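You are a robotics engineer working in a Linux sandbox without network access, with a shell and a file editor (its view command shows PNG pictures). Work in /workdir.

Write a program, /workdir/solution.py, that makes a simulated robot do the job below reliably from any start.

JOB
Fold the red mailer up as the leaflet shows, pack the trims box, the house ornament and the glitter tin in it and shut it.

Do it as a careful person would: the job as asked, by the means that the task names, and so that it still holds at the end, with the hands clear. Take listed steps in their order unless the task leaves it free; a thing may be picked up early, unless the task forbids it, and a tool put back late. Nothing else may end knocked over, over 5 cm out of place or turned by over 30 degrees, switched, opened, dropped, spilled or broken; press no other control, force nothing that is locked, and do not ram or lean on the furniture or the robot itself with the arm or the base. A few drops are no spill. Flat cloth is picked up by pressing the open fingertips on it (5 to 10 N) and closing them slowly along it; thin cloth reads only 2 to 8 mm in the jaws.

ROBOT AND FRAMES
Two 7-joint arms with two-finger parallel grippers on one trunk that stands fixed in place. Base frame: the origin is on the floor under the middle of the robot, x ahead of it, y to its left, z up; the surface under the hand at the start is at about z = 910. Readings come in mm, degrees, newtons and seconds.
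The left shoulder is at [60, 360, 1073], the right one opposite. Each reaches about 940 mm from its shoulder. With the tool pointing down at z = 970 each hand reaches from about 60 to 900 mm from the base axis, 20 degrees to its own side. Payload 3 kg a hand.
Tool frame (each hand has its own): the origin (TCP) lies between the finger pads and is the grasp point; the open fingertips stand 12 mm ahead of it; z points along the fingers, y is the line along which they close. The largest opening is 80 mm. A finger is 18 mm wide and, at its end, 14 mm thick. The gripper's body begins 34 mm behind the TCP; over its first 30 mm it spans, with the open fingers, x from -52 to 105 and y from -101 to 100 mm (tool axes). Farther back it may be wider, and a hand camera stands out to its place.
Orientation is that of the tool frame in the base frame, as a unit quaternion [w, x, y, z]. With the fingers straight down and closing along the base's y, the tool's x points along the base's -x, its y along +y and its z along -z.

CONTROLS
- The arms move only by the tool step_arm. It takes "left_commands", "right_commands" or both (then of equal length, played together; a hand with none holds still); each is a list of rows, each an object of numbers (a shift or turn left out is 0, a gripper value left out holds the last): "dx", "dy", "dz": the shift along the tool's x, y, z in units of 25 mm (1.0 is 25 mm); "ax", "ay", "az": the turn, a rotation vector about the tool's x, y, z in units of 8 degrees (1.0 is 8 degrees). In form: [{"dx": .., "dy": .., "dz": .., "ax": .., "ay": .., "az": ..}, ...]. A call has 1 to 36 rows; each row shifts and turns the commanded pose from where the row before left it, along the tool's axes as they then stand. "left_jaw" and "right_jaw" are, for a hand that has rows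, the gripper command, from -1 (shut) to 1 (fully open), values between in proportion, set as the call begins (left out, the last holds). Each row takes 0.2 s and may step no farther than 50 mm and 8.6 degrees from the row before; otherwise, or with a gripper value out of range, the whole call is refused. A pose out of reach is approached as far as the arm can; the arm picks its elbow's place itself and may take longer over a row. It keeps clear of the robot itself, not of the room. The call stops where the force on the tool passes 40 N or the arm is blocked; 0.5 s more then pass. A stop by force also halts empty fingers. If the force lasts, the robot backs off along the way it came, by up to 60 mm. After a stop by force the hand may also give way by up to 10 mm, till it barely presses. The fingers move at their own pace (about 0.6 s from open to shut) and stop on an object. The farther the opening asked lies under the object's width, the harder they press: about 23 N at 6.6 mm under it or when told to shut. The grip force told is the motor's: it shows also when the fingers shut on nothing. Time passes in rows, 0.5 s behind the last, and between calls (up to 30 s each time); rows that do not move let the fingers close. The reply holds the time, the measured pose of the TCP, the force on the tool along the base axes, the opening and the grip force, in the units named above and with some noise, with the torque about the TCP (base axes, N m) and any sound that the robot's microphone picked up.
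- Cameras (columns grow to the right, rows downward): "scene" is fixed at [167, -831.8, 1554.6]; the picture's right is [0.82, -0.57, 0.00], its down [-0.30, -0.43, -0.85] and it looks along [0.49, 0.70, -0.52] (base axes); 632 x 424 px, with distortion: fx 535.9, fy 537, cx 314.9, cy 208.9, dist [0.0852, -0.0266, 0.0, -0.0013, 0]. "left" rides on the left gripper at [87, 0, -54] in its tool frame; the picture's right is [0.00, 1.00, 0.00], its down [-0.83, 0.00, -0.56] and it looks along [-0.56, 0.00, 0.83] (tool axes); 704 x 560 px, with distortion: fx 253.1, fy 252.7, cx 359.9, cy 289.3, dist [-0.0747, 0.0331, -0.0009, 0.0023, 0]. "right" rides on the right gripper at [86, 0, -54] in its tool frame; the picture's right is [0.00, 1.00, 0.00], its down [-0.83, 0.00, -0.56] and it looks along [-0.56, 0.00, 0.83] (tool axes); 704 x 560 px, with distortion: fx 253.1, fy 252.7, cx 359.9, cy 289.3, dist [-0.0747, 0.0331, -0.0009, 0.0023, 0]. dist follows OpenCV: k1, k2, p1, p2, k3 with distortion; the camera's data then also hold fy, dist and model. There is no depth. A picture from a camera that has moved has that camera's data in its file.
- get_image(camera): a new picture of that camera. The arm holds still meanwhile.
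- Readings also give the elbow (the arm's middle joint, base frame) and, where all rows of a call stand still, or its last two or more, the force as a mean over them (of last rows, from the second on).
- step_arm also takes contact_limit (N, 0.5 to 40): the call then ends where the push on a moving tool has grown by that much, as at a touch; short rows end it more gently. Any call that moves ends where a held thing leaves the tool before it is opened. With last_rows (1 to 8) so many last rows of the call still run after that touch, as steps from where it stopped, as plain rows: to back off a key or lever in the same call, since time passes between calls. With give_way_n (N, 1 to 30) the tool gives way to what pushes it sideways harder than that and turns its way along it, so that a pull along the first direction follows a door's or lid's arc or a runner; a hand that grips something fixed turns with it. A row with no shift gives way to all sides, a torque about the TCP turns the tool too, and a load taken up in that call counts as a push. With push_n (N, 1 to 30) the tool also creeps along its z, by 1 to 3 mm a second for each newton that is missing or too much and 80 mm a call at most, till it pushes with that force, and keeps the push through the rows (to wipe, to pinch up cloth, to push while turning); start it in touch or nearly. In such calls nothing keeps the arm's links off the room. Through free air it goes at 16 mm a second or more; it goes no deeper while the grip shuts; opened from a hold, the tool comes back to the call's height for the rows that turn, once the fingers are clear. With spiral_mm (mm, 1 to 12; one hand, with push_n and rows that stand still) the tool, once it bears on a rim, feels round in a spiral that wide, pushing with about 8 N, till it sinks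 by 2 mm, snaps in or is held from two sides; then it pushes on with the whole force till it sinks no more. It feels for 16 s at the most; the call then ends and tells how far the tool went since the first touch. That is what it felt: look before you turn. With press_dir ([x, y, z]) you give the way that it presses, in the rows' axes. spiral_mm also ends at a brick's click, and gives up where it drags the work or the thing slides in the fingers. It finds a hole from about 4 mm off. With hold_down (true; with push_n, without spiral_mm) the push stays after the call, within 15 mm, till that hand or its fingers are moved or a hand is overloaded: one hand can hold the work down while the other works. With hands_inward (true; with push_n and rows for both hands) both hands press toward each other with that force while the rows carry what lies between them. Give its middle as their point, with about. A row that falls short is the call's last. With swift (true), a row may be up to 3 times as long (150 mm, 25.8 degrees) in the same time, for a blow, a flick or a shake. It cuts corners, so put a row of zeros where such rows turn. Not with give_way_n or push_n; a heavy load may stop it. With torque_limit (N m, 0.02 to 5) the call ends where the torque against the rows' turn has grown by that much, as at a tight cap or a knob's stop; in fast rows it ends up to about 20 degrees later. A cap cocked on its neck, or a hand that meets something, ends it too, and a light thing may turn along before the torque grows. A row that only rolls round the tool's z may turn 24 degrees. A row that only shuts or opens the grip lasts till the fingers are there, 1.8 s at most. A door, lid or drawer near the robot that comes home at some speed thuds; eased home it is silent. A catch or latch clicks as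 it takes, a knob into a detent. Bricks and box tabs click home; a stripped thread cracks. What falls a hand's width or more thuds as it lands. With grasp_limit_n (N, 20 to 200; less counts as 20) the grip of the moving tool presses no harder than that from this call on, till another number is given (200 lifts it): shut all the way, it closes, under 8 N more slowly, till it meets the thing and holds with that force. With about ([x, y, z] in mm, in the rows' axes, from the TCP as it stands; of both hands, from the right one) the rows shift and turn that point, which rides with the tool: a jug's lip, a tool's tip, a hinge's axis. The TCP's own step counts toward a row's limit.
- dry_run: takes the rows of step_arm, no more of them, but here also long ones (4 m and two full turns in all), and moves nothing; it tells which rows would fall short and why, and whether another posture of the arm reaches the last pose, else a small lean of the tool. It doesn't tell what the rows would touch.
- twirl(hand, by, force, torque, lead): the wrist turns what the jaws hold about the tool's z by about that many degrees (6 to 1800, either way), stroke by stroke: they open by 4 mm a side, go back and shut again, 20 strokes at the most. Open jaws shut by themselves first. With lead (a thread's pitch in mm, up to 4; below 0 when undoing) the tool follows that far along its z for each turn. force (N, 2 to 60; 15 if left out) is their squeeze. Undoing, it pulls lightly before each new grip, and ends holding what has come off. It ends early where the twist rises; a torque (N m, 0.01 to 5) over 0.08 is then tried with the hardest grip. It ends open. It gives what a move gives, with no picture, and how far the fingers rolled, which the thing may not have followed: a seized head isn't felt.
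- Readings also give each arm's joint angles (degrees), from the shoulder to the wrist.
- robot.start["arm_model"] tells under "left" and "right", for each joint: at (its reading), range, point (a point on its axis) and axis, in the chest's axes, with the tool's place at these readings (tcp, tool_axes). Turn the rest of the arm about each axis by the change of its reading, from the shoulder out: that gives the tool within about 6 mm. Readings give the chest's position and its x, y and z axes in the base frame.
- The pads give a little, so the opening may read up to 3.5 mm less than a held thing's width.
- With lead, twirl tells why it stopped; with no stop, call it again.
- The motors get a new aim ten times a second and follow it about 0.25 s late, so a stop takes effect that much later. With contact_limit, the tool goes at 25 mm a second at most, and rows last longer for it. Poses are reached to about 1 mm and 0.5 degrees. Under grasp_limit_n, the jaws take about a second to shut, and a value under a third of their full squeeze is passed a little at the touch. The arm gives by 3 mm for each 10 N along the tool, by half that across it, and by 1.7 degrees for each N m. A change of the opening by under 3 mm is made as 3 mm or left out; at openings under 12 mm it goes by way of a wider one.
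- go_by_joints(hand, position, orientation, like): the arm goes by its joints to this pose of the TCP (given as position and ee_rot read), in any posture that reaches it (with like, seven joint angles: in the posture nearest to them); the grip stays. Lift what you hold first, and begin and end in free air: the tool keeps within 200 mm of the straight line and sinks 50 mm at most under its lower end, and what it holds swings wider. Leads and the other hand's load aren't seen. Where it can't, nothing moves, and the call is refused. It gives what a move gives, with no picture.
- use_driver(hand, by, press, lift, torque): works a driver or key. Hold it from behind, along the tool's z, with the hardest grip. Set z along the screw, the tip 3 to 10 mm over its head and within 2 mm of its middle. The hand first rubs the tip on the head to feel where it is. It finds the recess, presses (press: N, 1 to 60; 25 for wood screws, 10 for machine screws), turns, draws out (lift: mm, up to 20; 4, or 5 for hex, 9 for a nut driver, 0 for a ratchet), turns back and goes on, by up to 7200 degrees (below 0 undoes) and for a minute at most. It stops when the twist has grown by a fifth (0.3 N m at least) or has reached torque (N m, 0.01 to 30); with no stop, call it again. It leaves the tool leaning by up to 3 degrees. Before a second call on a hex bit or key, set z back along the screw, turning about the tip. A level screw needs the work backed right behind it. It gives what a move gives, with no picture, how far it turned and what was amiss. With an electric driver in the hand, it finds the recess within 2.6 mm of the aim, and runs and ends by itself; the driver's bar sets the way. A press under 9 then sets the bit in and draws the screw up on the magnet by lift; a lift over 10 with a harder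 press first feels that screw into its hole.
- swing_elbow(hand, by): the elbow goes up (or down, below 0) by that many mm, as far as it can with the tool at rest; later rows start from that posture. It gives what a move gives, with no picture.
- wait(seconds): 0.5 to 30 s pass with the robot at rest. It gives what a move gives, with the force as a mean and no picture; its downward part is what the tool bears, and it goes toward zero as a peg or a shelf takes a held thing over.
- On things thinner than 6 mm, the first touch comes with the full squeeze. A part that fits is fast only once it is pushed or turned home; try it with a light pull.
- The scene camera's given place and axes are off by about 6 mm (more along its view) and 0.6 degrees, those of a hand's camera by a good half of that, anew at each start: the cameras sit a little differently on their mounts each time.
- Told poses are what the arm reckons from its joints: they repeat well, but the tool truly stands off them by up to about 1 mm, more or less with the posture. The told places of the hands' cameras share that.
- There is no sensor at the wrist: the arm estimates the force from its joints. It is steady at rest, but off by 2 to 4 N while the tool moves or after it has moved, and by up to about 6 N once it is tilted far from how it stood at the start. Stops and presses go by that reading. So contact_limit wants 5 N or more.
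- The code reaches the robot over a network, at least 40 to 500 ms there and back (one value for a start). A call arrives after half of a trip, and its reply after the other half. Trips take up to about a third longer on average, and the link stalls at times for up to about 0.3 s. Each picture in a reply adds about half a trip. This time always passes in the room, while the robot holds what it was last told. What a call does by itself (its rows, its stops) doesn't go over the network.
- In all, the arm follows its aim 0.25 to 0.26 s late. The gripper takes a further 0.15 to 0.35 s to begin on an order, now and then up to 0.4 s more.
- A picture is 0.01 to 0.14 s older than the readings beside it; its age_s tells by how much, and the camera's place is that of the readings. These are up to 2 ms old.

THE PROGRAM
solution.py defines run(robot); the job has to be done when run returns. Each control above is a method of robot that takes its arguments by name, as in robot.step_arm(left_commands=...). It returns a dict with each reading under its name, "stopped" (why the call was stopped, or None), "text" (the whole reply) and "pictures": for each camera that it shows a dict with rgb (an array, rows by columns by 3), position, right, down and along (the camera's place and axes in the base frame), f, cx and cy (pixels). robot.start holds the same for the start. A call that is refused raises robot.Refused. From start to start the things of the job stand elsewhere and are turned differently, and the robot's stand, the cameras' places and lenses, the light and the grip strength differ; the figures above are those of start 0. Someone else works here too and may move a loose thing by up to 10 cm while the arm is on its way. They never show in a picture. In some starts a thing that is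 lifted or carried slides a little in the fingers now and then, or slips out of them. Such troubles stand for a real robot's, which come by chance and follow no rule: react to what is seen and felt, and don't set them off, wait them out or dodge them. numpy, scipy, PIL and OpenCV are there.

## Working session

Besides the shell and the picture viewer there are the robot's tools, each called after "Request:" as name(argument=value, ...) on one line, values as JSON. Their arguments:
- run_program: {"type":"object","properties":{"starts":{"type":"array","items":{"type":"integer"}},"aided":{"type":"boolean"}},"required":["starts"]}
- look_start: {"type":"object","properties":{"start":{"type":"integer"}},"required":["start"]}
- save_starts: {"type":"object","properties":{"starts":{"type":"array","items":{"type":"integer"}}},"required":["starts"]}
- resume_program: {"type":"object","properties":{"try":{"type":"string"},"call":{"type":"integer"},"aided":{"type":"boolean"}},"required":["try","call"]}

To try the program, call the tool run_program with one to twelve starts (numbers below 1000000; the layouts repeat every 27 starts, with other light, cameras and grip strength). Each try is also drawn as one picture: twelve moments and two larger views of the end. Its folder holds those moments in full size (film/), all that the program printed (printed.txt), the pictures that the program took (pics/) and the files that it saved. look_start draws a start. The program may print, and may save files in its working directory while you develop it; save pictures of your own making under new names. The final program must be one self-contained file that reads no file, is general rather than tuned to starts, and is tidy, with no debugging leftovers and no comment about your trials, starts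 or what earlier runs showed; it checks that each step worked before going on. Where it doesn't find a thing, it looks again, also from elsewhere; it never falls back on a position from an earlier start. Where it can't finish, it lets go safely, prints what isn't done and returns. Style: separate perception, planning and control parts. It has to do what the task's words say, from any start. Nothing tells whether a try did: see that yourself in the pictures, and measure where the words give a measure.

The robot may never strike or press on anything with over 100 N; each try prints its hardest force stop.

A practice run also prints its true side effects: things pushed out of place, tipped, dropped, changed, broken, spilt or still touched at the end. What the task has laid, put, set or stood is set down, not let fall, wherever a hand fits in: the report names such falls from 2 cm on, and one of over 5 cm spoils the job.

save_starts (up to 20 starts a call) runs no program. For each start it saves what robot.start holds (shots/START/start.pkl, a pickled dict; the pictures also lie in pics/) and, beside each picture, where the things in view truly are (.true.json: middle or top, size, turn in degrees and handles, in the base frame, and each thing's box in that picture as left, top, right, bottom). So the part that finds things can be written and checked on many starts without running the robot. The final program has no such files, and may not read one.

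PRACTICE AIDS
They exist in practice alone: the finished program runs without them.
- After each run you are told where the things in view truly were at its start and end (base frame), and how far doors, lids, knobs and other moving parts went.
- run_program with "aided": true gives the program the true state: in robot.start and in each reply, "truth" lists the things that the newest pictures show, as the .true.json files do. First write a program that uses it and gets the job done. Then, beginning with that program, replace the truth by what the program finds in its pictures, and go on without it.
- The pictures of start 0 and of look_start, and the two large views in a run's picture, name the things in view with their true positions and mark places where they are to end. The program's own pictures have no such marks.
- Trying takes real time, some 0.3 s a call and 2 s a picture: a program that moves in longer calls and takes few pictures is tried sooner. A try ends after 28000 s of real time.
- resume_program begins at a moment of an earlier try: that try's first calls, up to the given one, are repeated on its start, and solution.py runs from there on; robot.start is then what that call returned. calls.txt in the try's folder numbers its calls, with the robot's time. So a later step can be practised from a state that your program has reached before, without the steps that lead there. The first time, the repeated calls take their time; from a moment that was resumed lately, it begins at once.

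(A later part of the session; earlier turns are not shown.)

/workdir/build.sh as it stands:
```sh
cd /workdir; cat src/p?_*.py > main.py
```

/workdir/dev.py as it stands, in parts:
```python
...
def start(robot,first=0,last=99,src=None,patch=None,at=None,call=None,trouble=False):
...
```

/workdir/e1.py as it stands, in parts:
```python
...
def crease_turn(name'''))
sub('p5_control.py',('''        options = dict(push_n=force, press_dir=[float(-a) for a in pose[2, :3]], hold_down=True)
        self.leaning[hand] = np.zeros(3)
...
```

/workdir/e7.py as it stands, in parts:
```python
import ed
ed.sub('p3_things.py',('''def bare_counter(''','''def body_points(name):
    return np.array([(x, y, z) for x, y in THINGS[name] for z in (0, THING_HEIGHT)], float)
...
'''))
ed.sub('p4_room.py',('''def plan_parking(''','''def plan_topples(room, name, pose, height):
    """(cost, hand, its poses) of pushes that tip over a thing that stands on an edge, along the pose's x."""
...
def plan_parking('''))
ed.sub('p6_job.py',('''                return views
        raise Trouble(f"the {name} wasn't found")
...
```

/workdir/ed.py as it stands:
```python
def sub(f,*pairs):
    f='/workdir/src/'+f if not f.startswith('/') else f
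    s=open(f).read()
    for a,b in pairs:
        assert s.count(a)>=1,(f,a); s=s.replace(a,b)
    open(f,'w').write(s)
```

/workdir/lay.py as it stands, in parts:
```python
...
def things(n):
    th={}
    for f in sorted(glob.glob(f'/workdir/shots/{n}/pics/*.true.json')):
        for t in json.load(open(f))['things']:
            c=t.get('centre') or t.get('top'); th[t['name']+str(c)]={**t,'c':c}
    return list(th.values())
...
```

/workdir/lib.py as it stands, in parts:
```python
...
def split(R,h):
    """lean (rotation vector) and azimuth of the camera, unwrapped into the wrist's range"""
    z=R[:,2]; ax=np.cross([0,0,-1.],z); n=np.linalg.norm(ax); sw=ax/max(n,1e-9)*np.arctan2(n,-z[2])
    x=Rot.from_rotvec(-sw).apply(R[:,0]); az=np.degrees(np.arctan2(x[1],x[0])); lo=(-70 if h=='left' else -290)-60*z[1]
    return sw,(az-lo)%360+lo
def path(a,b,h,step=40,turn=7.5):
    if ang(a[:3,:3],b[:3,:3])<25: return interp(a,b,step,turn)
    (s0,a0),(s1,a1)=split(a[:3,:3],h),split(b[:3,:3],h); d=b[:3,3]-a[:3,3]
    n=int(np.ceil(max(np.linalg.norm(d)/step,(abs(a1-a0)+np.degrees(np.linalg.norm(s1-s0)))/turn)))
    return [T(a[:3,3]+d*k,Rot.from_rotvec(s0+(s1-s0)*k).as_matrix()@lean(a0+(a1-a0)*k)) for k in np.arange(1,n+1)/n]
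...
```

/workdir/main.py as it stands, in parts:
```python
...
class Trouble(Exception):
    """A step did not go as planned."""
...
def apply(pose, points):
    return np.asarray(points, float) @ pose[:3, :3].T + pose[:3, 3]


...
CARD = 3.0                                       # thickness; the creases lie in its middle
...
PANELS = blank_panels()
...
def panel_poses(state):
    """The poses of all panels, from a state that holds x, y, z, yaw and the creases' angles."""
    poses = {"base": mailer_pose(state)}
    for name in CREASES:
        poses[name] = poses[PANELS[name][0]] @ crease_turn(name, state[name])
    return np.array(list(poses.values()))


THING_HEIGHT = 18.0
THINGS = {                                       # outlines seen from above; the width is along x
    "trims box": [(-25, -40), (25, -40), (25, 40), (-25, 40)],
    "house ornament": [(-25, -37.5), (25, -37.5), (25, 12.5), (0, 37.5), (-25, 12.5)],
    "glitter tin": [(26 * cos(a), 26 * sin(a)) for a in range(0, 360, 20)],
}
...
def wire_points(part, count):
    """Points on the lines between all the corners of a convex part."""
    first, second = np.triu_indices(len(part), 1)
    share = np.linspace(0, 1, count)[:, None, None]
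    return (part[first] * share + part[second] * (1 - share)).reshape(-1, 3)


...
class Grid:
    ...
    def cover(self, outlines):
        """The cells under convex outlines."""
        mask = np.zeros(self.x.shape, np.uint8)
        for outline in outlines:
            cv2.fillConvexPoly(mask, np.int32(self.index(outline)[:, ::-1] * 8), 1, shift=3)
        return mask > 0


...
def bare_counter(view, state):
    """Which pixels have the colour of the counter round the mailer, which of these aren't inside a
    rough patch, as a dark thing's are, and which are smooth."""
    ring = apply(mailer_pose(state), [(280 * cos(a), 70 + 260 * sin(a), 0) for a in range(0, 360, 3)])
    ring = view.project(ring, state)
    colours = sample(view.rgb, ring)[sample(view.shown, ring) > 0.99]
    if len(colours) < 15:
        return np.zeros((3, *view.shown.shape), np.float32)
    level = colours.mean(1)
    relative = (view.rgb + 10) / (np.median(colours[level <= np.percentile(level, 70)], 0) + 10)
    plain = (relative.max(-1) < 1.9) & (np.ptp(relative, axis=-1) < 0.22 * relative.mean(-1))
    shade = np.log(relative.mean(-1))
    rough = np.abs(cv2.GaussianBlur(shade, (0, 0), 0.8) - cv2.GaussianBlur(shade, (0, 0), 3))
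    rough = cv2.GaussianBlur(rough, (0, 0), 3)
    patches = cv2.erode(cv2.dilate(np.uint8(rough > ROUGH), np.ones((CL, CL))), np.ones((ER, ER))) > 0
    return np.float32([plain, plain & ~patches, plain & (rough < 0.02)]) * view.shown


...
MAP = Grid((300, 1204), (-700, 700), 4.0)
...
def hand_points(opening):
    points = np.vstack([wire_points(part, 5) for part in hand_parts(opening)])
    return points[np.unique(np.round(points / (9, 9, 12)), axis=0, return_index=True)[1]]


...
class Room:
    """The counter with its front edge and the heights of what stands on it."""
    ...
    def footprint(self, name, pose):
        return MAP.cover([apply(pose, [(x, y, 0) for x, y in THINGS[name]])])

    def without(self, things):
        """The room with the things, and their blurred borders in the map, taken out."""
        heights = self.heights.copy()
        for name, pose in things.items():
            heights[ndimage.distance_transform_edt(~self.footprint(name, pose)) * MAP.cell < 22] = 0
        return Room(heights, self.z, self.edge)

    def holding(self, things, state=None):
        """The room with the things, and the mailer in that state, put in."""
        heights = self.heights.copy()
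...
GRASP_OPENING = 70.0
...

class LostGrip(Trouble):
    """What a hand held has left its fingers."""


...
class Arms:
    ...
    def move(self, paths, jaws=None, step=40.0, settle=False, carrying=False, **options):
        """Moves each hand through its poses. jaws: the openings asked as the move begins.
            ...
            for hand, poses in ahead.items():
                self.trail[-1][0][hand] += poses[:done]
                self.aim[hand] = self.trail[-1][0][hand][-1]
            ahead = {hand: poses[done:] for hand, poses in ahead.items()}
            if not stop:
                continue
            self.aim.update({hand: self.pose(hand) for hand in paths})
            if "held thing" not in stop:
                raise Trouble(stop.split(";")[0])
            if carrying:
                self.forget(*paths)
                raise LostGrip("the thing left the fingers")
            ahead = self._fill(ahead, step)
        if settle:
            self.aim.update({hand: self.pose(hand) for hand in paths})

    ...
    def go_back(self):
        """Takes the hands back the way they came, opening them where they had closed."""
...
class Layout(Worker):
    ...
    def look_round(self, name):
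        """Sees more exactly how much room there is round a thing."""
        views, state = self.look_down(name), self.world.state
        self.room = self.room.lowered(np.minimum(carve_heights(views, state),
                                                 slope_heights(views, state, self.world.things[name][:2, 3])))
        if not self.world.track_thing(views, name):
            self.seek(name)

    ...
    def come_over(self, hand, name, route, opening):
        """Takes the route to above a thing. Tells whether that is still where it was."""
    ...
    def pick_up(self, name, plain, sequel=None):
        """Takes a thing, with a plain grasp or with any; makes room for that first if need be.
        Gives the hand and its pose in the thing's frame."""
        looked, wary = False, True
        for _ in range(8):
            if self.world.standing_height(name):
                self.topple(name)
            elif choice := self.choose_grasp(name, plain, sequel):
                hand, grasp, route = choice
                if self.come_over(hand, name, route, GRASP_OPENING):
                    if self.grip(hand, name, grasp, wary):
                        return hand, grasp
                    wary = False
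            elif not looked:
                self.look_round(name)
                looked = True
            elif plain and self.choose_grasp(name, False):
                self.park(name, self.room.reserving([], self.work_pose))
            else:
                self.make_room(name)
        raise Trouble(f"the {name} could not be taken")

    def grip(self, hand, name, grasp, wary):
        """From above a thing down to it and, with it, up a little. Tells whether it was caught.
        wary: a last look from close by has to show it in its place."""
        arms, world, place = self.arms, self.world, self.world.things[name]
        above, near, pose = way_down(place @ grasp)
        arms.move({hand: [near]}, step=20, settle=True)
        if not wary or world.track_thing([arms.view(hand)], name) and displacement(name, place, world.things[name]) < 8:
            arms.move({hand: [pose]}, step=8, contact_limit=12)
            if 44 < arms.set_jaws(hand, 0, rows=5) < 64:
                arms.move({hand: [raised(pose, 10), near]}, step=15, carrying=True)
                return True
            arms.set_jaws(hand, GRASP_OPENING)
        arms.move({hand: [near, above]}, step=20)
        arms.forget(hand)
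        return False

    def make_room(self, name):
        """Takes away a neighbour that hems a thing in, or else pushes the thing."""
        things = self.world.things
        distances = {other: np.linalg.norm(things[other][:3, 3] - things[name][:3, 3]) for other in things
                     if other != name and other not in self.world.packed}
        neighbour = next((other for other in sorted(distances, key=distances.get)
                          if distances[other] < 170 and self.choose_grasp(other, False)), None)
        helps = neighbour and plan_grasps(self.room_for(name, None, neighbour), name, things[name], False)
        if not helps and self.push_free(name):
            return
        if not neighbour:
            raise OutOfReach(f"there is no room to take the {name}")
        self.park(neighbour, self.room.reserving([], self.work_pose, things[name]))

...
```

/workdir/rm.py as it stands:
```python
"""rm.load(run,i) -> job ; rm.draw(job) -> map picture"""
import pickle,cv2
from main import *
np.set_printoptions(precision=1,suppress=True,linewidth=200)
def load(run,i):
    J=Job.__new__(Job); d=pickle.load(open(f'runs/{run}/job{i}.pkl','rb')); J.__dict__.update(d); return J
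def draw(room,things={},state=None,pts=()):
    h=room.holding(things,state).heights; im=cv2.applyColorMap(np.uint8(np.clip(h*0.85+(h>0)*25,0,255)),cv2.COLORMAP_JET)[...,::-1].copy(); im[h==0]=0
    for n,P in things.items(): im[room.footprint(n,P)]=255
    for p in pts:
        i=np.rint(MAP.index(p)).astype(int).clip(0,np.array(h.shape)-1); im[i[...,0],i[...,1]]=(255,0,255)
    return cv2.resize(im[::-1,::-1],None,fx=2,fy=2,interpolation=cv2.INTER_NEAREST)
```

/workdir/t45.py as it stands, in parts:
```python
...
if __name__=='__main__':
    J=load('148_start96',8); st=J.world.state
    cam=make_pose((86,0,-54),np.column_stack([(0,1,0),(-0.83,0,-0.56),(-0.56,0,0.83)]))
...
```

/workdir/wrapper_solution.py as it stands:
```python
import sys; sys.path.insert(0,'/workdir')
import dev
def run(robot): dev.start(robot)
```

```bash
cd /workdir; grep -n "def cover" -A10 src/p*.py; grep -n "^def corners" -A4 src/p*.py; python - <<'E'
import ed
ed.sub('p3_things.py',
('''np.uint8(rough > ROUGH), np.ones((CL, CL))), np.ones((ER, ER)))''','''np.uint8(rough > 0.04), np.ones((7, 7))), np.ones((19, 19)))'''))
ed.sub('p4_room.py',
('wire_points(part, 5) for part in hand_parts','wire_points(part, 9) for part in hand_parts'),
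('''        heights = self.heights.copy()
        for name, pose in things.items():
            heights = np.maximum(heights, self.footprint(name, pose) * THING_HEIGHT)
        for pose, (*_, outline) in zip(panel_poses(state) if state else [], PANELS.values()):
            points = apply(pose, [(u, v, CARD) for u, v in outline])
            heights = np.maximum(heights, MAP.cover([points]) * (points[:, 2].max() - self.z))
''','''        tops = [apply(pose, [(x, y, THING_HEIGHT) for x, y in THINGS[name]]) for name, pose in things.items()]
        panels = [apply(pose, [(u, v, CARD) for u, v in outline])
                  for pose, (*_, outline) in zip(panel_poses(state) if state else [], PANELS.values())]
        return self.filled(tops + panels)

    def filled(self, faces):
        """The room with something standing up to each of the faces."""
        heights = self.heights
        for points in faces:
            heights = np.maximum(heights, MAP.cover([points]) * (points[:, 2].max() - self.z))
'''))
ed.sub('p5_control.py',
('''class LostGrip(Trouble):''','''class Blocked(Trouble):
    """A hand has met something on its way."""


class LostGrip(Trouble):'''),
('''raise Trouble(stop.split(";")[0])''','''raise Blocked(stop.split(";")[0])'''))
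ed.sub('p6_job.py',
('''                if self.come_over(hand, name, route, GRASP_OPENING):
                    if self.grip(hand, name, grasp, wary):
                        return hand, grasp
                    wary = False
''','''                if not self.come_over(hand, name, route, GRASP_OPENING):
                    continue
                try:
                    if self.grip(hand, name, grasp, wary):
                        return hand, grasp
                    wary = False
                except Blocked:
                    self.map_obstacle(hand, name)
'''),
('''        arms.move({hand: [near]}, step=20, settle=True)
        if not wary''','''        arms.move({hand: [near]}, step=10, contact_limit=12, settle=True)
        if not wary'''),
('''    def make_room(self, name):''','''    def map_obstacle(self, hand, name):
        """What stopped a hand over a thing may stand under either end of the gripper. A look tells."""
        ends = [[(x, y * side, -40) for x, y in ((-19, 60), (19, 60), (19, 101), (-19, 101))] for side in (1, -1)]
        self.room = self.room.filled(apply(self.arms.pose(hand), ends))
        print(f"The {hand} hand met something beside the {name}.")
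        self.arms.go_back()
        self.look_round(name)

    def make_room(self, name):'''))
E
bash build.sh; grep -n "footprint" main.py; sed -n 56,102p dev.py
```

```text
src/p2_see.py:254:    def cover(self, outlines):
src/p2_see.py-255-        """The cells under convex outlines."""
src/p2_see.py-256-        mask = np.zeros(self.x.shape, np.uint8)
src/p2_see.py-257-        for outline in outlines:
src/p2_see.py-258-            cv2.fillConvexPoly(mask, np.int32(self.index(outline)[:, ::-1] * 8), 1, shift=3)
src/p2_see.py-259-        return mask > 0
src/p2_see.py-260-
src/p2_see.py-261-
src/p2_see.py-262-def blank_outlines(pose):
src/p2_see.py-263-    return [apply(pose, [(u, v, 0) for u, v in panel[-1]]) for panel in PANELS.values()]
src/p2_see.py-264-
src/p1_model.py:196:def corners(xs, ys, zs):
src/p1_model.py-197-    return list(itertools.product(xs, ys, zs))
src/p1_model.py-198-
src/p1_model.py-199-
src/p1_model.py-200-def hand_parts(opening):
1139:    """Points all over a thing's footprint."""
1168:    def footprint(self, name, pose):
1175:            heights[ndimage.distance_transform_edt(~self.footprint(name, pose)) * MAP.cell < 22] = 0
        return f
def start(robot,first=0,last=99,src=None,patch=None,at=None,call=None,trouble=False):
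    job=Job(robot); n=0
    if src:
        d=pickle.load(open('/workdir/runs/%s/job%d.pkl'%(src,first if at is None else at),'rb')); n=d.pop('n'); job.__dict__.update(d); job.arms.reading=robot.start; job.world.__dict__.setdefault('rests',{})
        if call: n=call; job.arms.aim={h:job.arms.pose(h) for h in SIDES}
    p=job.arms.robot=Proxy(robot,n); p.job=job; p.raw=None if src else p.raw; W=World
    def report(self,tag,st=None,share=0):
        st=st or self.state; m=p.tr.get('red mailer'); o=[]
        for name in CREASES:
            t=p.tr.get('red mailer '+{'front':'front wall','back':'back wall','tuck':'tuck flap'}.get(name,name.replace('outer','outer wall').replace('inner','inner wall').replace('top','wall top').replace('wing','lid wing')))
            if t and p.n-t['n']<4 and (abs(t['now']-st[name])>2.5 or abs(t['now'])>15 and abs(t['now']-90)>1.5): o.append('%s=%d%+.0f'%(short(name),t['now'],st[name]-t['now']))
            elif not t and abs(st[name])>15: o.append('%s~%d'%(short(name),st[name]))
        log(' #%d'%p.n,tag,'%.2f'%share,np.round([st['x'],st['y'],st['yaw']]).astype(int),'err',np.array([st['x']-m['centre'][0],st['y']-m['centre'][1],wrap(st['yaw']-m['yaw'])]) if m else '',*o)
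    def hook(cls,name,after):
        g=getattr(cls,name)
        def f(self,*a,**k): r=g(self,*a,**k); after(self,r,*a); return r
        setattr(cls,name,f)
    def thing(self,r,views,name):
        t=p.tr.get(name); P=self.things[name]
        log(' #%d'%p.n,name,r,np.round([*P[:2,3],yaw_of(P)]).astype(int),'err',(np.r_[P[:3,3]+[0,0,9]-t['centre'],wrap(yaw_of(P)-t['yaw'],180)],t['tilt']) if t else '', apply(inverse(self.mailer),t['centre']) if t else '')
    hook(W,'track',lambda self,r,*a:report(self,where().split(':')[0],*r)); hook(W,'calibrate',lambda self,r,*a:report(self,'calibrate')); hook(W,'track_thing',thing)
    hook(World,'locate',lambda self,r,*a:'drift' in where() and log(' #%d check'%p.n,traceback.extract_stack()[-5].name,'%.2f'%r[1],np.array([r[0][k]-self.state[k] for k in('x','y','yaw')]),'true',np.array([*p.tr['red mailer']['centre'][:2],p.tr['red mailer']['yaw']])-[self.state[k] for k in('x','y','yaw')] if 'red mailer' in p.tr else ''))
    def fallen(self,r,views,name,*a):
        t=p.tr.get(name); P=self.things[name]; log(' #%d fallen'%p.n,name,r,'%.2f'%SF[0],'h%d'%self.standing_height(name),np.round([*P[:2,3],yaw_of(P)]).astype(int),'true',np.round([*t['centre'],t['yaw'],t['tilt']]).astype(int))
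    SF=[0]; sf=main.search_fallen
    def sf2(*a): r=sf(*a); SF[0]=r[0]; return r
    main.search_fallen=sf2; hook(W,'find_fallen',fallen)
    gb=Arms.go_back
    def go_back(self): log('== TROUBLE #%d'%p.n,sys.exc_info()[1]); gb(self)
    Arms.go_back=go_back
    if patch: patch(job)
    for i,(name,step) in enumerate(job.steps()):
        if i<first: continue
        job.arms.robot=None; pickle.dump({**{k:v for k,v in job.__dict__.items() if not callable(v)},'n':p.n},open('job%d.pkl'%i,'wb')); job.arms.robot=p
        if i>=last: break
        log('== %d %s call %d t=%.0f'%(i,name,p.n,job.arms.reading['t']))
        if trouble and i==first:
            def step(step=step):
                if not job.setbacks: raise Trouble('resumed')
                step()
        try: ok=job.attempt(name,step)
        except Exception: log(traceback.format_exc()); raise
        if i==0 and p.raw: pickle.dump((p.raw,p.all),open('survey.pkl','wb')); p.raw=None
        if not ok: log('== FAILED',name); return job
    log('== END call %d t=%.0f'%(p.n,job.arms.reading['t']))
    return job
```

```bash
cd /workdir; python - <<'E'
import ed
ed.sub('p4_room.py',
('''    def footprint(self, name, pose):
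        return MAP.cover([apply(pose, [(x, y, 0) for x, y in THINGS[name]])])

''',''),
('''            heights[ndimage.distance_transform_edt(~self.footprint(name, pose)) * MAP.cell < 22] = 0
''','''            footprint = MAP.cover([apply(pose, [(x, y, 0) for x, y in THINGS[name]])])
            heights[ndimage.distance_transform_edt(~footprint) * MAP.cell < 22] = 0
'''))
s=open('rm.py').read().replace("room.footprint(n,P)","MAP.cover([apply(P,[(x,y,0) for x,y in THINGS[n]])])"); open('rm.py','w').write(s)
E
bash build.sh; grep "^== " runs/148_start96/log.txt
cat > solution.py <<'E'
import sys; sys.path.insert(0,'/workdir')
import dev, numpy as np
from main import *
def patch(job):
    h=job.room.heights.copy(); h[np.hypot(MAP.x-665,MAP.y+307)<40]=0
    job.room=Room(h,job.room.z,job.room.edge)
def run(robot): dev.start(robot, first=9, last=10, src='148_start96', patch=patch)
E
```

```text
== 0 find the mailer and the things call 0 t=0
== 1 lay the blank out call 19 t=24
== 2 raise the front wall call 121 t=148
== 3 raise the back wall call 162 t=218
== 4 fold the left ears in call 243 t=360
== 5 fold the right ears in call 289 t=421
== 6 roll the right wall in call 335 t=486
== 7 roll the left wall in call 390 t=571
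== 8 pack the trims box call 472 t=700
== 9 pack the house ornament call 532 t=786
== END call 595 t=885
```

Request:
resume_program(try="148_start96", call=532, aided=true)

```text
start 96: the program ran to its end; ended at 952 s after 104 calls; force stops 0; side effects: none; picture: runs/150_start96/film.png
truly, at the start (base frame, mm): red mailer middle [728.0, 101.0, 911.0], turned 65.0 degrees; trims box middle [853.0, -226.0, 919.0], turned -95.0 degrees; red mailer inside top [724.0, 103.0, 913.0], turned 65.0 degrees; house ornament middle [662.0, -224.0, 919.0], turned 85.0 degrees; glitter tin middle [771.0, -134.0, 919.0], turned 156.0 degrees; window wall middle [542.0, -340.0, 949.0], turned -135.0 degrees; window wall middle [572.0, -370.0, 949.0], turned -135.0 degrees; red door gable middle [602.0, -400.0, 975.0], turned -135.0 degrees; red mailer right lid wing middle [618.0, 276.0, 911.0], turned to 0.0 degrees (shut 90.0, open 0.0); blue window gable middle [631.0, -429.0, 975.0], turned -135.0 degrees; snowy tree middle [665.0, -307.0, 957.0], turned -90.0 degrees; wall holder middle [587.0, -385.0, 919.0], turned -135.0 degrees; red mailer lid middle [570.0, 175.0, 911.0], turned to -0.0 degrees (shut 90.0, open 0.0); red mailer right back ear middle [700.0, 245.0, 911.0], turned to 0.0 degrees (shut 90.0, open 0.0); red mailer back wall middle [648.0, 138.0, 911.0], turned to -0.0 degrees (shut 90.0, open 0.0); red mailer tuck flap middle [495.0, 210.0, 911.0], turned to -0.0 degrees (shut 90.0, open 0.0)
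truly, at the end (base frame, mm): red mailer middle [624.0, 142.0, 911.0], turned -90.0 degrees; trims box middle [628.0, 196.0, 922.0], turned -92.0 degrees; red mailer inside top [628.0, 142.0, 913.0], turned -90.0 degrees; house ornament middle [630.0, 88.0, 922.0], turned -88.0 degrees; glitter tin middle [756.0, -161.0, 919.0], turned 150.0 degrees; red mailer left lid wing middle [679.0, 254.0, 1032.0], turned to -0.4 degrees (shut 90.0, open 0.0); red mailer right lid wing middle [681.0, 30.0, 1032.0], turned to -0.9 degrees (shut 90.0, open 0.0); red mailer right wall top middle [625.0, 46.0, 980.0], turned to 88.7 degrees (shut 90.0, open 0.0); red mailer left wall top middle [624.0, 237.0, 980.0], turned to 89.2 degrees (shut 90.0, open 0.0); red mailer tuck flap middle [680.0, 142.0, 1115.0], turned to 1.2 degrees (shut 90.0, open 0.0); red mailer right outer wall middle [625.0, 43.0, 946.0], turned to 89.6 degrees (shut 90.0, open 0.0); red mailer left outer wall middle [624.0, 240.0, 946.0], turned to 89.6 degrees (shut 90.0, open 0.0); red mailer right inner wall middle [625.0, 50.0, 946.0], turned to 90.7 degrees (shut 90.0, open 0.0); red mailer left inner wall middle [624.0, 233.0, 946.0], turned to 90.2 degrees (shut 90.0, open 0.0); red mailer lid middle [680.0, 142.0, 1032.0], turned to 0.2 degrees (shut 90.0, open 0.0); red mailer front wall middle [570.0, 141.0, 945.0], turned to 89.2 degrees (shut 90.0, open 0.0)
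truly, parts that move: red mailer right lid wing turns from 90 (shut) to 0 (open) degrees: 0 at the start, -1.1 to 1.1 on the way, -0.9 at the end; red mailer lid turns from 90 (shut) to 0 (open) degrees: -0 at the start, -0.2 to 7.6 on the way, 0.2 at the end; red mailer right back ear turns from 90 (shut) to 0 (open) degrees: 0 at the start, -27 to 135 on the way, 89.5 at the end; red mailer back wall turns from 90 (shut) to 0 (open) degrees: -0 at the start, -0.1 to 148.3 on the way, 89.2 at the end; red mailer tuck flap turns from 90 (shut) to 0 (open) degrees: -0 at the start, -0 to 1.6 on the way, 1.2 at the end; red mailer left wall top turns from 90 (shut) to 0 (open) degrees: 0 at the start, 0 to 99.5 on the way, 89.2 at the end; red mailer left outer wall turns from 90 (shut) to 0 (open) degrees: -0 at the start, -1.4 to 90.3 on the way, 89.6 at the end; red mailer left inner wall turns from 90 (shut) to 0 (open) degrees: 0 at the start, -0.1 to 110.8 on the way, 90.2 at the end
The right hand met something beside the house ornament.
```

```bash
cd /workdir; d=$(ls -d runs/150*); cat $d/printed.txt | tail; cut -c1-130 $d/log.txt | head -60
```

```text
The right hand met something beside the house ornament.
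== 9 pack the house ornament call 532 t=787
  #534 INBOX trims box [-55.   4.  -2.]
  .#534 t=791 stand_by>travel:1807 l p[ 430  390 1201] F[1 0 0] w30.4 g0  | [ -3 -34  -2 132   0  82  -4]
  .#537 t=798 pick_up>come_over:1920 r p[ 673 -224 1022] F[ 0  0 -2] w70.5 g0  | [  13   20   -2   97    3   69 -164]
 #538 house ornament True [ 662 -223   85] err (array([0.4, 1.1, 0. , 0.2]), 0) [366.6  35.9   9. ]
  .#540 t=802 pick_up>grip:1958 r p[ 672 -223  970] F[0 0 0] w70.5 g0  | [  13   23   -1  101    2   63 -164]
  #540 pick_up>grip:1958 stopped in row 7 (right hand): the force on the tool changed by as much as was asked; the commanded pose 
== TROUBLE #540 stopped in row 7 (right hand): the force on the tool changed by as much as was asked
  .#542 t=804 map_obstacle>go_back:1640 r p[ 672 -224 1021] F[ 0  0 -2] w70.5 g0  | [  12   20    0   98    3   69 -164]
  .#543 t=806 stand_by>travel:1807 l p[ 430  390 1200] F[0 0 0] w30.4 g0  | [ -3 -34  -1 132  -1  82  -4]
  .#545 t=809 glance>travel:1807 r p[ 612 -276 1169] F[ 2  0 -3] w70.5 g0  | [   9  -14    2  130  -28   37 -130]
  .#547 t=811 stand_by>travel:1807 l p[ 430  390 1200] F[0 0 0] w30.4 g0  | [ -3 -34  -1 132  -1  82  -4]
  .#549 t=813 glance>travel:1807 r p[ 663 -173 1170] F[ 1 -1 -4] w70.5 g0  | [  12   -1    9  114  -33   44 -119]
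 #550 house ornament True [ 663 -224   85] err (array([1.2, 0. , 0. , 0.1]), 0) [366.6  35.9   9. ]
  .#551 t=816 stand_by>travel:1807 l p[ 430  390 1200] F[0 0 0] w30.4 g0  | [ -3 -34  -1 133   0  81  -4]
  .#553 t=818 glance>travel:1807 r p[ 613 -274 1170] F[ 1  0 -5] w70.5 g0  | [   9  -14    2  130  -29   37 -129]
  .#555 t=819 stand_by>travel:1807 l p[ 431  390 1200] F[1 1 0] w30.4 g0  | [ -3 -34  -1 132  -1  82  -4]
  .#557 t=822 glance>travel:1807 r p[ 663 -174 1169] F[ 1  0 -3] w70.5 g0  | [  12   -1    9  114  -32   44 -120]
 #558 house ornament True [ 663 -224   85] err (array([ 1.2, -0.1,  0. ,  0.1]), 0) [366.6  35.9   9. ]
  .#559 t=825 stand_by>travel:1807 l p[ 430  390 1200] F[ 1 -1  0] w30.4 g0  | [ -3 -34  -1 132  -1  82  -4]
  .#561 t=830 stand_by>travel:1807 l p[ 430  390 1200] F[1 0 0] w30.4 g0  | [ -3 -34  -1 132  -1  82  -4]
  .#564 t=836 push_free>push:2014 r p[ 607 -188 1048] F[ 0 -1 -2] w0.0 g27  | [ 18  14   9 103 -28  81 -49]
  .#566 t=840 push_free>push:2015 r p[ 604 -213  929] F[-1 -1 -1] w0.0 g27  | [ 16  21   7 112 -31  66 -44]
  .#568 MOVED house ornament [ 662 -224  919   85] -> [ 690 -226  919   82    0] since 566
  .#568 t=842 push_free>push:2016 r p[ 639 -216  928] F[-2 -1 -2] w0.0 g27  | [ 15  24   7 108 -35  64 -52]
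  .#570 t=845 push_free>push:2017 r p[ 626 -191 1017] F[ 2 -1 -3] w0.0 g27  | [ 17  18   9 103 -30  76 -52]
  .#571 t=846 stand_by>travel:1807 l p[ 430  390 1200] F[0 0 0] w30.4 g0  | [ -3 -34  -1 133  -1  81  -4]
  .#573 t=852 glance>travel:1807 r p[ 662 -218 1200] F[ 1  0 -3] w0.0 g27  | [12  4  2 97 -3 69 15]
  .#575 t=855 stand_by>travel:1807 l p[ 429  390 1200] F[2 0 0] w30.4 g0  | [ -3 -34  -1 132  -1  82  -4]
  .#577 t=862 glance>travel:1807 r p[ 640 -275 1171] F[ 0 -1 -4] w0.0 g26  | [  13  -10   -2  125  -30   37 -129]
  .#579 t=863 stand_by>travel:1807 l p[ 431  390 1200] F[2 0 1] w30.4 g0  | [ -3 -34  -1 132  -1  82  -4]
  .#581 t=865 glance>travel:1807 r p[ 691 -175 1169] F[ 1  0 -4] w0.0 g27  | [  17    4    3  109  -32   44 -121]
 #582 house ornament True [ 691 -226   82] err (array([ 1. ,  0.2,  0. , -0. ]), 0) [368.7  63.9   9. ]
  .#583 t=868 stand_by>travel:1807 l p[ 430  390 1200] F[2 0 1] w30.4 g0  | [ -3 -34  -1 132  -1  82  -4]
  .#585 t=870 stand_by>travel:1807 l p[ 430  390 1199] F[1 1 2] w30.4 g0  | [ -3 -34  -1 132  -1  82  -4]
  .#588 t=878 pick_up>come_over:1920 r p[ 712 -226 1020] F[ 0 -1 -2] w69.7 g0  | [ 19  34 -10  75   7  86   4]
 #589 house ornament True [ 689 -224   82] err (array([-0.5,  1.5,  0. ,  0.4]), 0) [368.7  63.9   9. ]
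  .#591 t=882 pick_up>grip:1958 r p[ 702 -224  957] F[ 0 -1 -1] w69.7 g0  | [ 19  35 -10  83   8  77   3]
 #592 house ornament True [ 688 -224   83] err (array([-1.8,  2. ,  0. ,  1.2]), 0) [368.7  63.9   9. ]
  .#593 t=884 pick_up>grip:1960 r p[ 698 -225  926] F[ 0 -2 -1] w69.7 g0  | [ 19  36 -10  87   8  73   3]
  .#594 t=886 pick_up>grip:1961 r p[ 698 -225  926] F[ 0 -2 -1] w49.2 g38  HELD[7.8 0.2 9.1] tilt 0 | [ 19  36 -10  87   7  73   3
  .#595 MOVED house ornament [ 688 -226  919   94] -> [ 694 -226  950   94    0] since 594
  .#595 t=888 pick_up>grip:1962 r p[ 703 -225  957] F[ 0 -1 -4] w49.2 g38  HELD[ 7.3 -0.3  9. ] tilt 0 | [ 19  35 -10  84   7  77 
  .#599 MOVED house ornament [ 694 -226  950   94] -> [ 619 -199  950  146    0] since 595
  .#599 t=893 park>carry:2025 r p[ 624 -190  957] F[ 2  0 -2] w49.2 g38  HELD[ 7.8 -0.5  9.4] tilt 0 | [ 22  21  -3 106  -9  65 -3
  .#600 MOVED house ornament [ 619 -199  950  146] -> [ 616 -202  920  147    0] since 599
  .#600 t=895 pick_up>park:2040 r p[ 622 -194  927] F[ 1  0 -2] w49.2 g38  HELD[7.8 0.2 9.6] tilt 0 | [ 24  22  -5 108  -8  61 -34
  .#601 t=897 pick_up>park:2041 r p[ 622 -194  927] F[ 1  0 -2] w70.3 g0  | [ 24  22  -5 108  -8  61 -34]
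  .#603 t=898 park>come_over:1920 r p[ 628 -182 1019] F[ 0  1 -2] w70.3 g0  | [ 24  18  -4 101  -8  74 -34]
 #604 house ornament True [ 615 -201  144] err (array([-2.1,  0.8,  0. , -1.7]), 0) [344.4  -9.    9. ]
  .#605 t=900 stand_by>travel:1807 l p[ 429  390 1201] F[1 0 0] w30.4 g0  | [ -3 -34  -2 133  -1  81  -4]
  .#608 t=907 pick_up>come_over:1920 r p[ 623 -191 1022] F[ 0  0 -2] w70.3 g0  | [ -12   14   32  108  -13   65 -208]
 #609 house ornament True [ 617 -201  146] err (array([-0.4,  0.6,  0. ,  0.3]), 0) [344.4  -9.    9. ]
  .#611 t=911 pick_up>grip:1958 r p[ 621 -194  958] F[ 0  1 -1] w70.3 g0  | [ -11   19   31  112  -16   58 -208]
 #612 house ornament True [ 617 -201  146] err (array([-0.3,  1. ,  0. ,  0.3]), 0) [344.4  -9.    9. ]
  .#613 t=913 pick_up>grip:1960 r p[ 620 -196  927] F[ 1  0 -1] w70.3 g0  | [ -11   22   30  114  -18   54 -206]
  .#614 t=915 pick_up>grip:1961 r p[ 620 -196  927] F[ 1  0 -1] w49.2 g38  HELD[-6.1  0.6  9.2] tilt 0 | [ -11   22   30  114  -18
  .#615 MOVED house ornament [ 617 -202  919  146] -> [ 618 -201  951  146    0] since 614
  .#615 t=917 pick_up>grip:1962 r p[ 622 -195  960] F[ 0 -1 -3] w49.2 g38  HELD[-6.2  0.4  9.6] tilt 0 | [ -12   19   31  112  -16
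  .#618 MOVED house ornament [ 618 -201  951  146] -> [ 607 -147  950  -53   21] since 615
```

```bash
cd /workdir; cp wrapper_solution.py solution.py; awk 'length>120' main.py; cat tr.sh
```

```text
# bash tr.sh RUN [before] : the moves before each trouble
for d in /workdir/runs/$1*; do echo "-- $(basename $d) $(tail -1 $d/log.txt | cut -c1-60)"; grep -aE -B${2:-4} "${3:-TROUBLE|Traceback}" $d/log.txt | sed -E 's/ \| \[.*//' | cut -c1-${W:-170}; done
```

Request:
run_program(starts=[108,109,110,111,112,113,114,115,116,117,118,119], aided=true)

```text
start 108: the program ran to its end; ended at 1139 s after 631 calls; force stops 0; side effects: none; picture: runs/151_start108/film.png
truly, at the start (base frame, mm): red mailer middle [593.0, 109.0, 911.0], turned -66.0 degrees; trims box middle [669.0, -227.0, 919.0], turned 82.0 degrees; red mailer inside top [596.0, 111.0, 913.0], turned -66.0 degrees; house ornament middle [480.0, -78.0, 919.0], turned -33.0 degrees; glitter tin middle [473.0, -224.0, 919.0], turned 100.0 degrees; red door gable middle [452.0, -400.0, 975.0], turned -135.0 degrees; snowy tree middle [515.0, -307.0, 957.0], turned -90.0 degrees; blue window gable middle [481.0, -429.0, 975.0], turned -135.0 degrees; snowy tree middle [568.0, -360.0, 957.0], turned -90.0 degrees; window wall middle [422.0, -370.0, 949.0], turned -135.0 degrees; window wall middle [392.0, -340.0, 949.0], turned -135.0 degrees; red mailer back wall middle [674.0, 144.0, 911.0], turned to -0.0 degrees (shut 90.0, open 0.0); wall holder middle [437.0, -385.0, 919.0], turned -135.0 degrees; red mailer left back ear middle [624.0, 253.0, 911.0], turned to 0.0 degrees (shut 90.0, open 0.0); red mailer lid middle [753.0, 179.0, 911.0], turned to -0.0 degrees (shut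 90.0, open 0.0); red mailer left outer wall middle [539.0, 230.0, 911.0], turned to -0.0 degrees (shut 90.0, open 0.0)
truly, at the end (base frame, mm): red mailer right wall top middle [521.0, 2.0, 980.0], turned to 89.6 degrees (shut 90.0, open 0.0); red mailer left wall top middle [521.0, 192.0, 980.0], turned to 89.8 degrees (shut 90.0, open 0.0); red mailer right lid wing middle [522.0, 11.0, 953.0], turned to 91.8 degrees (shut 90.0, open 0.0); red mailer left lid wing middle [523.0, 183.0, 953.0], turned to 92.4 degrees (shut 90.0, open 0.0); red mailer right outer wall middle [521.0, -2.0, 946.0], turned to 89.6 degrees (shut 90.0, open 0.0); red mailer left outer wall middle [521.0, 196.0, 946.0], turned to 89.6 degrees (shut 90.0, open 0.0); red mailer right inner wall middle [521.0, 6.0, 946.0], turned to 89.8 degrees (shut 90.0, open 0.0); red mailer left inner wall middle [521.0, 188.0, 946.0], turned to 89.6 degrees (shut 90.0, open 0.0); red mailer lid middle [521.0, 97.0, 978.0], turned to 90.8 degrees (shut 90.0, open 0.0); red mailer front wall middle [467.0, 97.0, 945.0], turned to 89.2 degrees (shut 90.0, open 0.0); red mailer tuck flap middle [470.0, 97.0, 945.0], turned to 88.8 degrees (shut 90.0, open 0.0); dishwasher tablet middle [570.0, 410.0, 917.0], turned -66.0 degrees; window wall middle [392.0, -340.0, 949.0], turned -135.0 degrees; snowy tree middle [515.0, -307.0, 957.0], turned -90.0 degrees; dishwasher tablet middle [585.0, 470.0, 917.0], turned -78.0 degrees; dishwasher program dial middle [403.0, 365.0, 797.0], turned to 0.0 degrees (shut 0.0, open 240.0)
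truly, parts that move: red mailer back wall turns from 90 (shut) to 0 (open) degrees: -0 at the start, -0.1 to 148.8 on the way, 91.1 at the end; red mailer left back ear turns from 90 (shut) to 0 (open) degrees: 0 at the start, -28 to 132.9 on the way, 89.5 at the end; red mailer lid turns from 90 (shut) to 0 (open) degrees: -0 at the start, -6.7 to 90.8 on the way, 90.8 at the end; red mailer left outer wall turns from 90 (shut) to 0 (open) degrees: -0 at the start, -0 to 90.4 on the way, 89.6 at the end; red mailer right outer wall turns from 90 (shut) to 0 (open) degrees: -0 at the start, -1.2 to 90.4 on the way, 89.6 at the end; red mailer right wall top turns from 90 (shut) to 0 (open) degrees: 0 at the start, -0.6 to 99 on the way, 89.6 at the end; red mailer right front ear turns from 90 (shut) to 0 (open) degrees: -0 at the start, -28.1 to 124.4 on the way, 89.5 at the end; red mailer right inner wall turns from 90 (shut) to 0 (open) degrees: 0 at the start, 0 to 110.2 on the way, 89.8 at the end

start 109: the program ran to its end; ended at 1039 s after 677 calls; force stops 0; side effects: none; picture: runs/151_start109/film.png
truly, at the start (base frame, mm): red mailer middle [615.0, 42.0, 911.0], turned -70.0 degrees; trims box middle [830.0, -233.0, 919.0], turned 9.0 degrees; red mailer inside top [619.0, 43.0, 913.0], turned -70.0 degrees; house ornament middle [814.0, -134.0, 919.0], turned -63.0 degrees; glitter tin middle [602.0, -238.0, 919.0], turned 59.0 degrees; snowy tree middle [615.0, -407.0, 957.0], turned -90.0 degrees; snowy tree middle [668.0, -460.0, 957.0], turned -90.0 degrees; window wall middle [492.0, -440.0, 949.0], turned -135.0 degrees; window wall middle [522.0, -470.0, 949.0], turned -135.0 degrees; red door gable middle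 [552.0, -500.0, 975.0], turned -135.0 degrees; red mailer right inner wall middle [687.0, -152.0, 911.0], turned to 0.0 degrees (shut 90.0, open 0.0); red mailer left back ear middle [655.0, 183.0, 911.0], turned to 0.0 degrees (shut 90.0, open 0.0); red mailer left outer wall middle [569.0, 166.0, 911.0], turned to -0.0 degrees (shut 90.0, open 0.0); red mailer back wall middle [698.0, 72.0, 911.0], turned to -0.0 degrees (shut 90.0, open 0.0); blue window gable middle [581.0, -530.0, 975.0], turned -135.0 degrees; red mailer right wall top middle [674.0, -118.0, 911.0], turned to 0.0 degrees (shut 90.0, open 0.0)
truly, at the end (base frame, mm): red mailer right wall top middle [580.0, -45.0, 980.0], turned to 86.9 degrees (shut 90.0, open 0.0); red mailer left wall top middle [562.0, 145.0, 979.0], turned to 93.6 degrees (shut 90.0, open 0.0); red mailer left front ear middle [532.0, 142.0, 944.0], turned to 89.5 degrees (shut 90.0, open 0.0); red mailer right lid wing middle [580.0, -36.0, 952.0], turned to 91.6 degrees (shut 90.0, open 0.0); red mailer left lid wing middle [565.0, 136.0, 952.0], turned to 91.9 degrees (shut 90.0, open 0.0); red mailer right outer wall middle [580.0, -48.0, 946.0], turned to 89.6 degrees (shut 90.0, open 0.0); red mailer left outer wall middle [562.0, 148.0, 946.0], turned to 89.6 degrees (shut 90.0, open 0.0); red mailer right inner wall middle [579.0, -41.0, 946.0], turned to 92.5 degrees (shut 90.0, open 0.0); red mailer left inner wall middle [563.0, 141.0, 946.0], turned to 85.7 degrees (shut 90.0, open 0.0); red mailer lid middle [571.0, 50.0, 977.0], turned to 91.1 degrees (shut 90.0, open 0.0); red mailer front wall middle [517.0, 45.0, 945.0], turned to 89.3 degrees (shut 90.0, open 0.0); red mailer tuck flap middle [520.0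, 45.0, 945.0], turned to 88.5 degrees (shut 90.0, open 0.0); red mailer back wall middle [624.0, 55.0, 946.0], turned to 91.1 degrees (shut 90.0, open 0.0); dishwasher tablet middle [670.0, 310.0, 917.0], turned -66.0 degrees; dishwasher program dial middle [503.0, 265.0, 797.0], turned to 0.0 degrees (shut 0.0, open 240.0); dishwasher start button middle [512.0, -18.0, 791.0], slid to -0.0 (shut 0.0, open 2.0)
truly, parts that move: red mailer right inner wall turns from 90 (shut) to 0 (open) degrees: 0 at the start, 0 to 122.1 on the way, 92.5 at the end; red mailer left back ear turns from 90 (shut) to 0 (open) degrees: 0 at the start, -25.9 to 136 on the way, 89.5 at the end; red mailer left outer wall turns from 90 (shut) to 0 (open) degrees: -0 at the start, -0 to 90.4 on the way, 89.6 at the end; red mailer back wall turns from 90 (shut) to 0 (open) degrees: -0 at the start, -0.1 to 148.1 on the way, 91.1 at the end; red mailer right wall top turns from 90 (shut) to 0 (open) degrees: 0 at the start, -0.6 to 89.4 on the way, 86.9 at the end; red mailer right outer wall turns from 90 (shut) to 0 (open) degrees: -0 at the start, -2.1 to 90.4 on the way, 89.6 at the end; red mailer right front ear turns from 90 (shut) to 0 (open) degrees: -0 at the start, -26.1 to 125.2 on the way, 89.5 at the end; red mailer left wall top turns from 90 (shut) to 0 (open) degrees: 0 at the start, 0 to 99.4 on the way, 93.6 at the end

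start 110: the program ran to its end; ended at 997 s after 676 calls; force stops 0; side effects: none; picture: runs/151_start110/film.png
truly, at the start (base frame, mm): red mailer middle [630.0, 126.0, 911.0], turned -92.0 degrees; trims box middle [798.0, -94.0, 919.0], turned 25.0 degrees; red mailer inside top [634.0, 126.0, 913.0], turned -92.0 degrees; house ornament middle [500.0, -160.0, 919.0], turned -166.0 degrees; glitter tin middle [640.0, -185.0, 919.0], turned -36.0 degrees; red mailer front wall middle [542.0, 129.0, 911.0], turned to 0.0 degrees (shut 90.0, open 0.0); red mailer left front ear middle [546.0, 248.0, 911.0], turned to -0.0 degrees (shut 90.0, open 0.0); red door gable middle [502.0, -350.0, 975.0], turned -135.0 degrees; blue window gable middle [531.0, -379.0, 975.0], turned -135.0 degrees; red mailer left outer wall middle [633.0, 259.0, 911.0], turned to -0.0 degrees (shut 90.0, open 0.0); snowy tree middle [565.0, -257.0, 957.0], turned -90.0 degrees; window wall middle [472.0, -320.0, 949.0], turned -135.0 degrees; window wall middle [442.0, -290.0, 949.0], turned -135.0 degrees; red mailer left wall top middle [634.0, 296.0, 911.0], turned to 0.0 degrees (shut 90.0, open 0.0); snowy tree middle [618.0, -310.0, 957.0], turned -90.0 degrees; red mailer right front ear middle [540.0, 10.0, 911.0], turned to -0.0 degrees (shut 90.0, open 0.0)
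truly, at the end (base frame, mm): red mailer left wall top middle [560.0, 196.0, 980.0], turned to 90.3 degrees (shut 90.0, open 0.0); red mailer right wall top middle [561.0, 6.0, 980.0], turned to 88.2 degrees (shut 90.0, open 0.0); red mailer left lid wing middle [560.0, 187.0, 954.0], turned to 91.0 degrees (shut 90.0, open 0.0); red mailer right lid wing middle [562.0, 14.0, 954.0], turned to 89.8 degrees (shut 90.0, open 0.0); red mailer left outer wall middle [559.0, 199.0, 946.0], turned to 89.6 degrees (shut 90.0, open 0.0); red mailer right outer wall middle [561.0, 2.0, 946.0], turned to 89.6 degrees (shut 90.0, open 0.0); red mailer left inner wall middle [560.0, 192.0, 946.0], turned to 89.1 degrees (shut 90.0, open 0.0); red mailer right inner wall middle [561.0, 9.0, 946.0], turned to 91.2 degrees (shut 90.0, open 0.0); red mailer lid middle [560.0, 101.0, 979.0], turned to 89.6 degrees (shut 90.0, open 0.0); red mailer tuck flap middle [509.0, 100.0, 948.0], turned to 90.0 degrees (shut 90.0, open 0.0); red mailer front wall middle [506.0, 100.0, 945.0], turned to 89.3 degrees (shut 90.0, open 0.0); window wall middle [442.0, -290.0, 949.0], turned -135.0 degrees; snowy tree middle [565.0, -257.0, 957.0], turned -90.0 degrees; window wall middle [472.0, -320.0, 949.0], turned -135.0 degrees; red door gable middle [502.0, -350.0, 975.0], turned -135.0 degrees; dishwasher tablet middle [620.0, 460.0, 917.0], turned -66.0 degrees
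truly, parts that move: red mailer front wall turns from 90 (shut) to 0 (open) degrees: 0 at the start, 0 to 146.3 on the way, 89.3 at the end; red mailer left front ear turns from 90 (shut) to 0 (open) degrees: -0 at the start, -25.8 to 127.9 on the way, 89.5 at the end; red mailer left outer wall turns from 90 (shut) to 0 (open) degrees: -0 at the start, -0 to 90.4 on the way, 89.6 at the end; red mailer left wall top turns from 90 (shut) to 0 (open) degrees: 0 at the start, 0 to 99.4 on the way, 90.3 at the end; red mailer right front ear turns from 90 (shut) to 0 (open) degrees: -0 at the start, -25.8 to 124.1 on the way, 89.5 at the end; red mailer right wall top turns from 90 (shut) to 0 (open) degrees: 0 at the start, -0.4 to 96.8 on the way, 88.2 at the end; red mailer right outer wall turns from 90 (shut) to 0 (open) degrees: -0 at the start, -1.9 to 90.4 on the way, 89.6 at the end; red mailer right inner wall turns from 90 (shut) to 0 (open) degrees: 0 at the start, 0 to 110.3 on the way, 91.2 at the end

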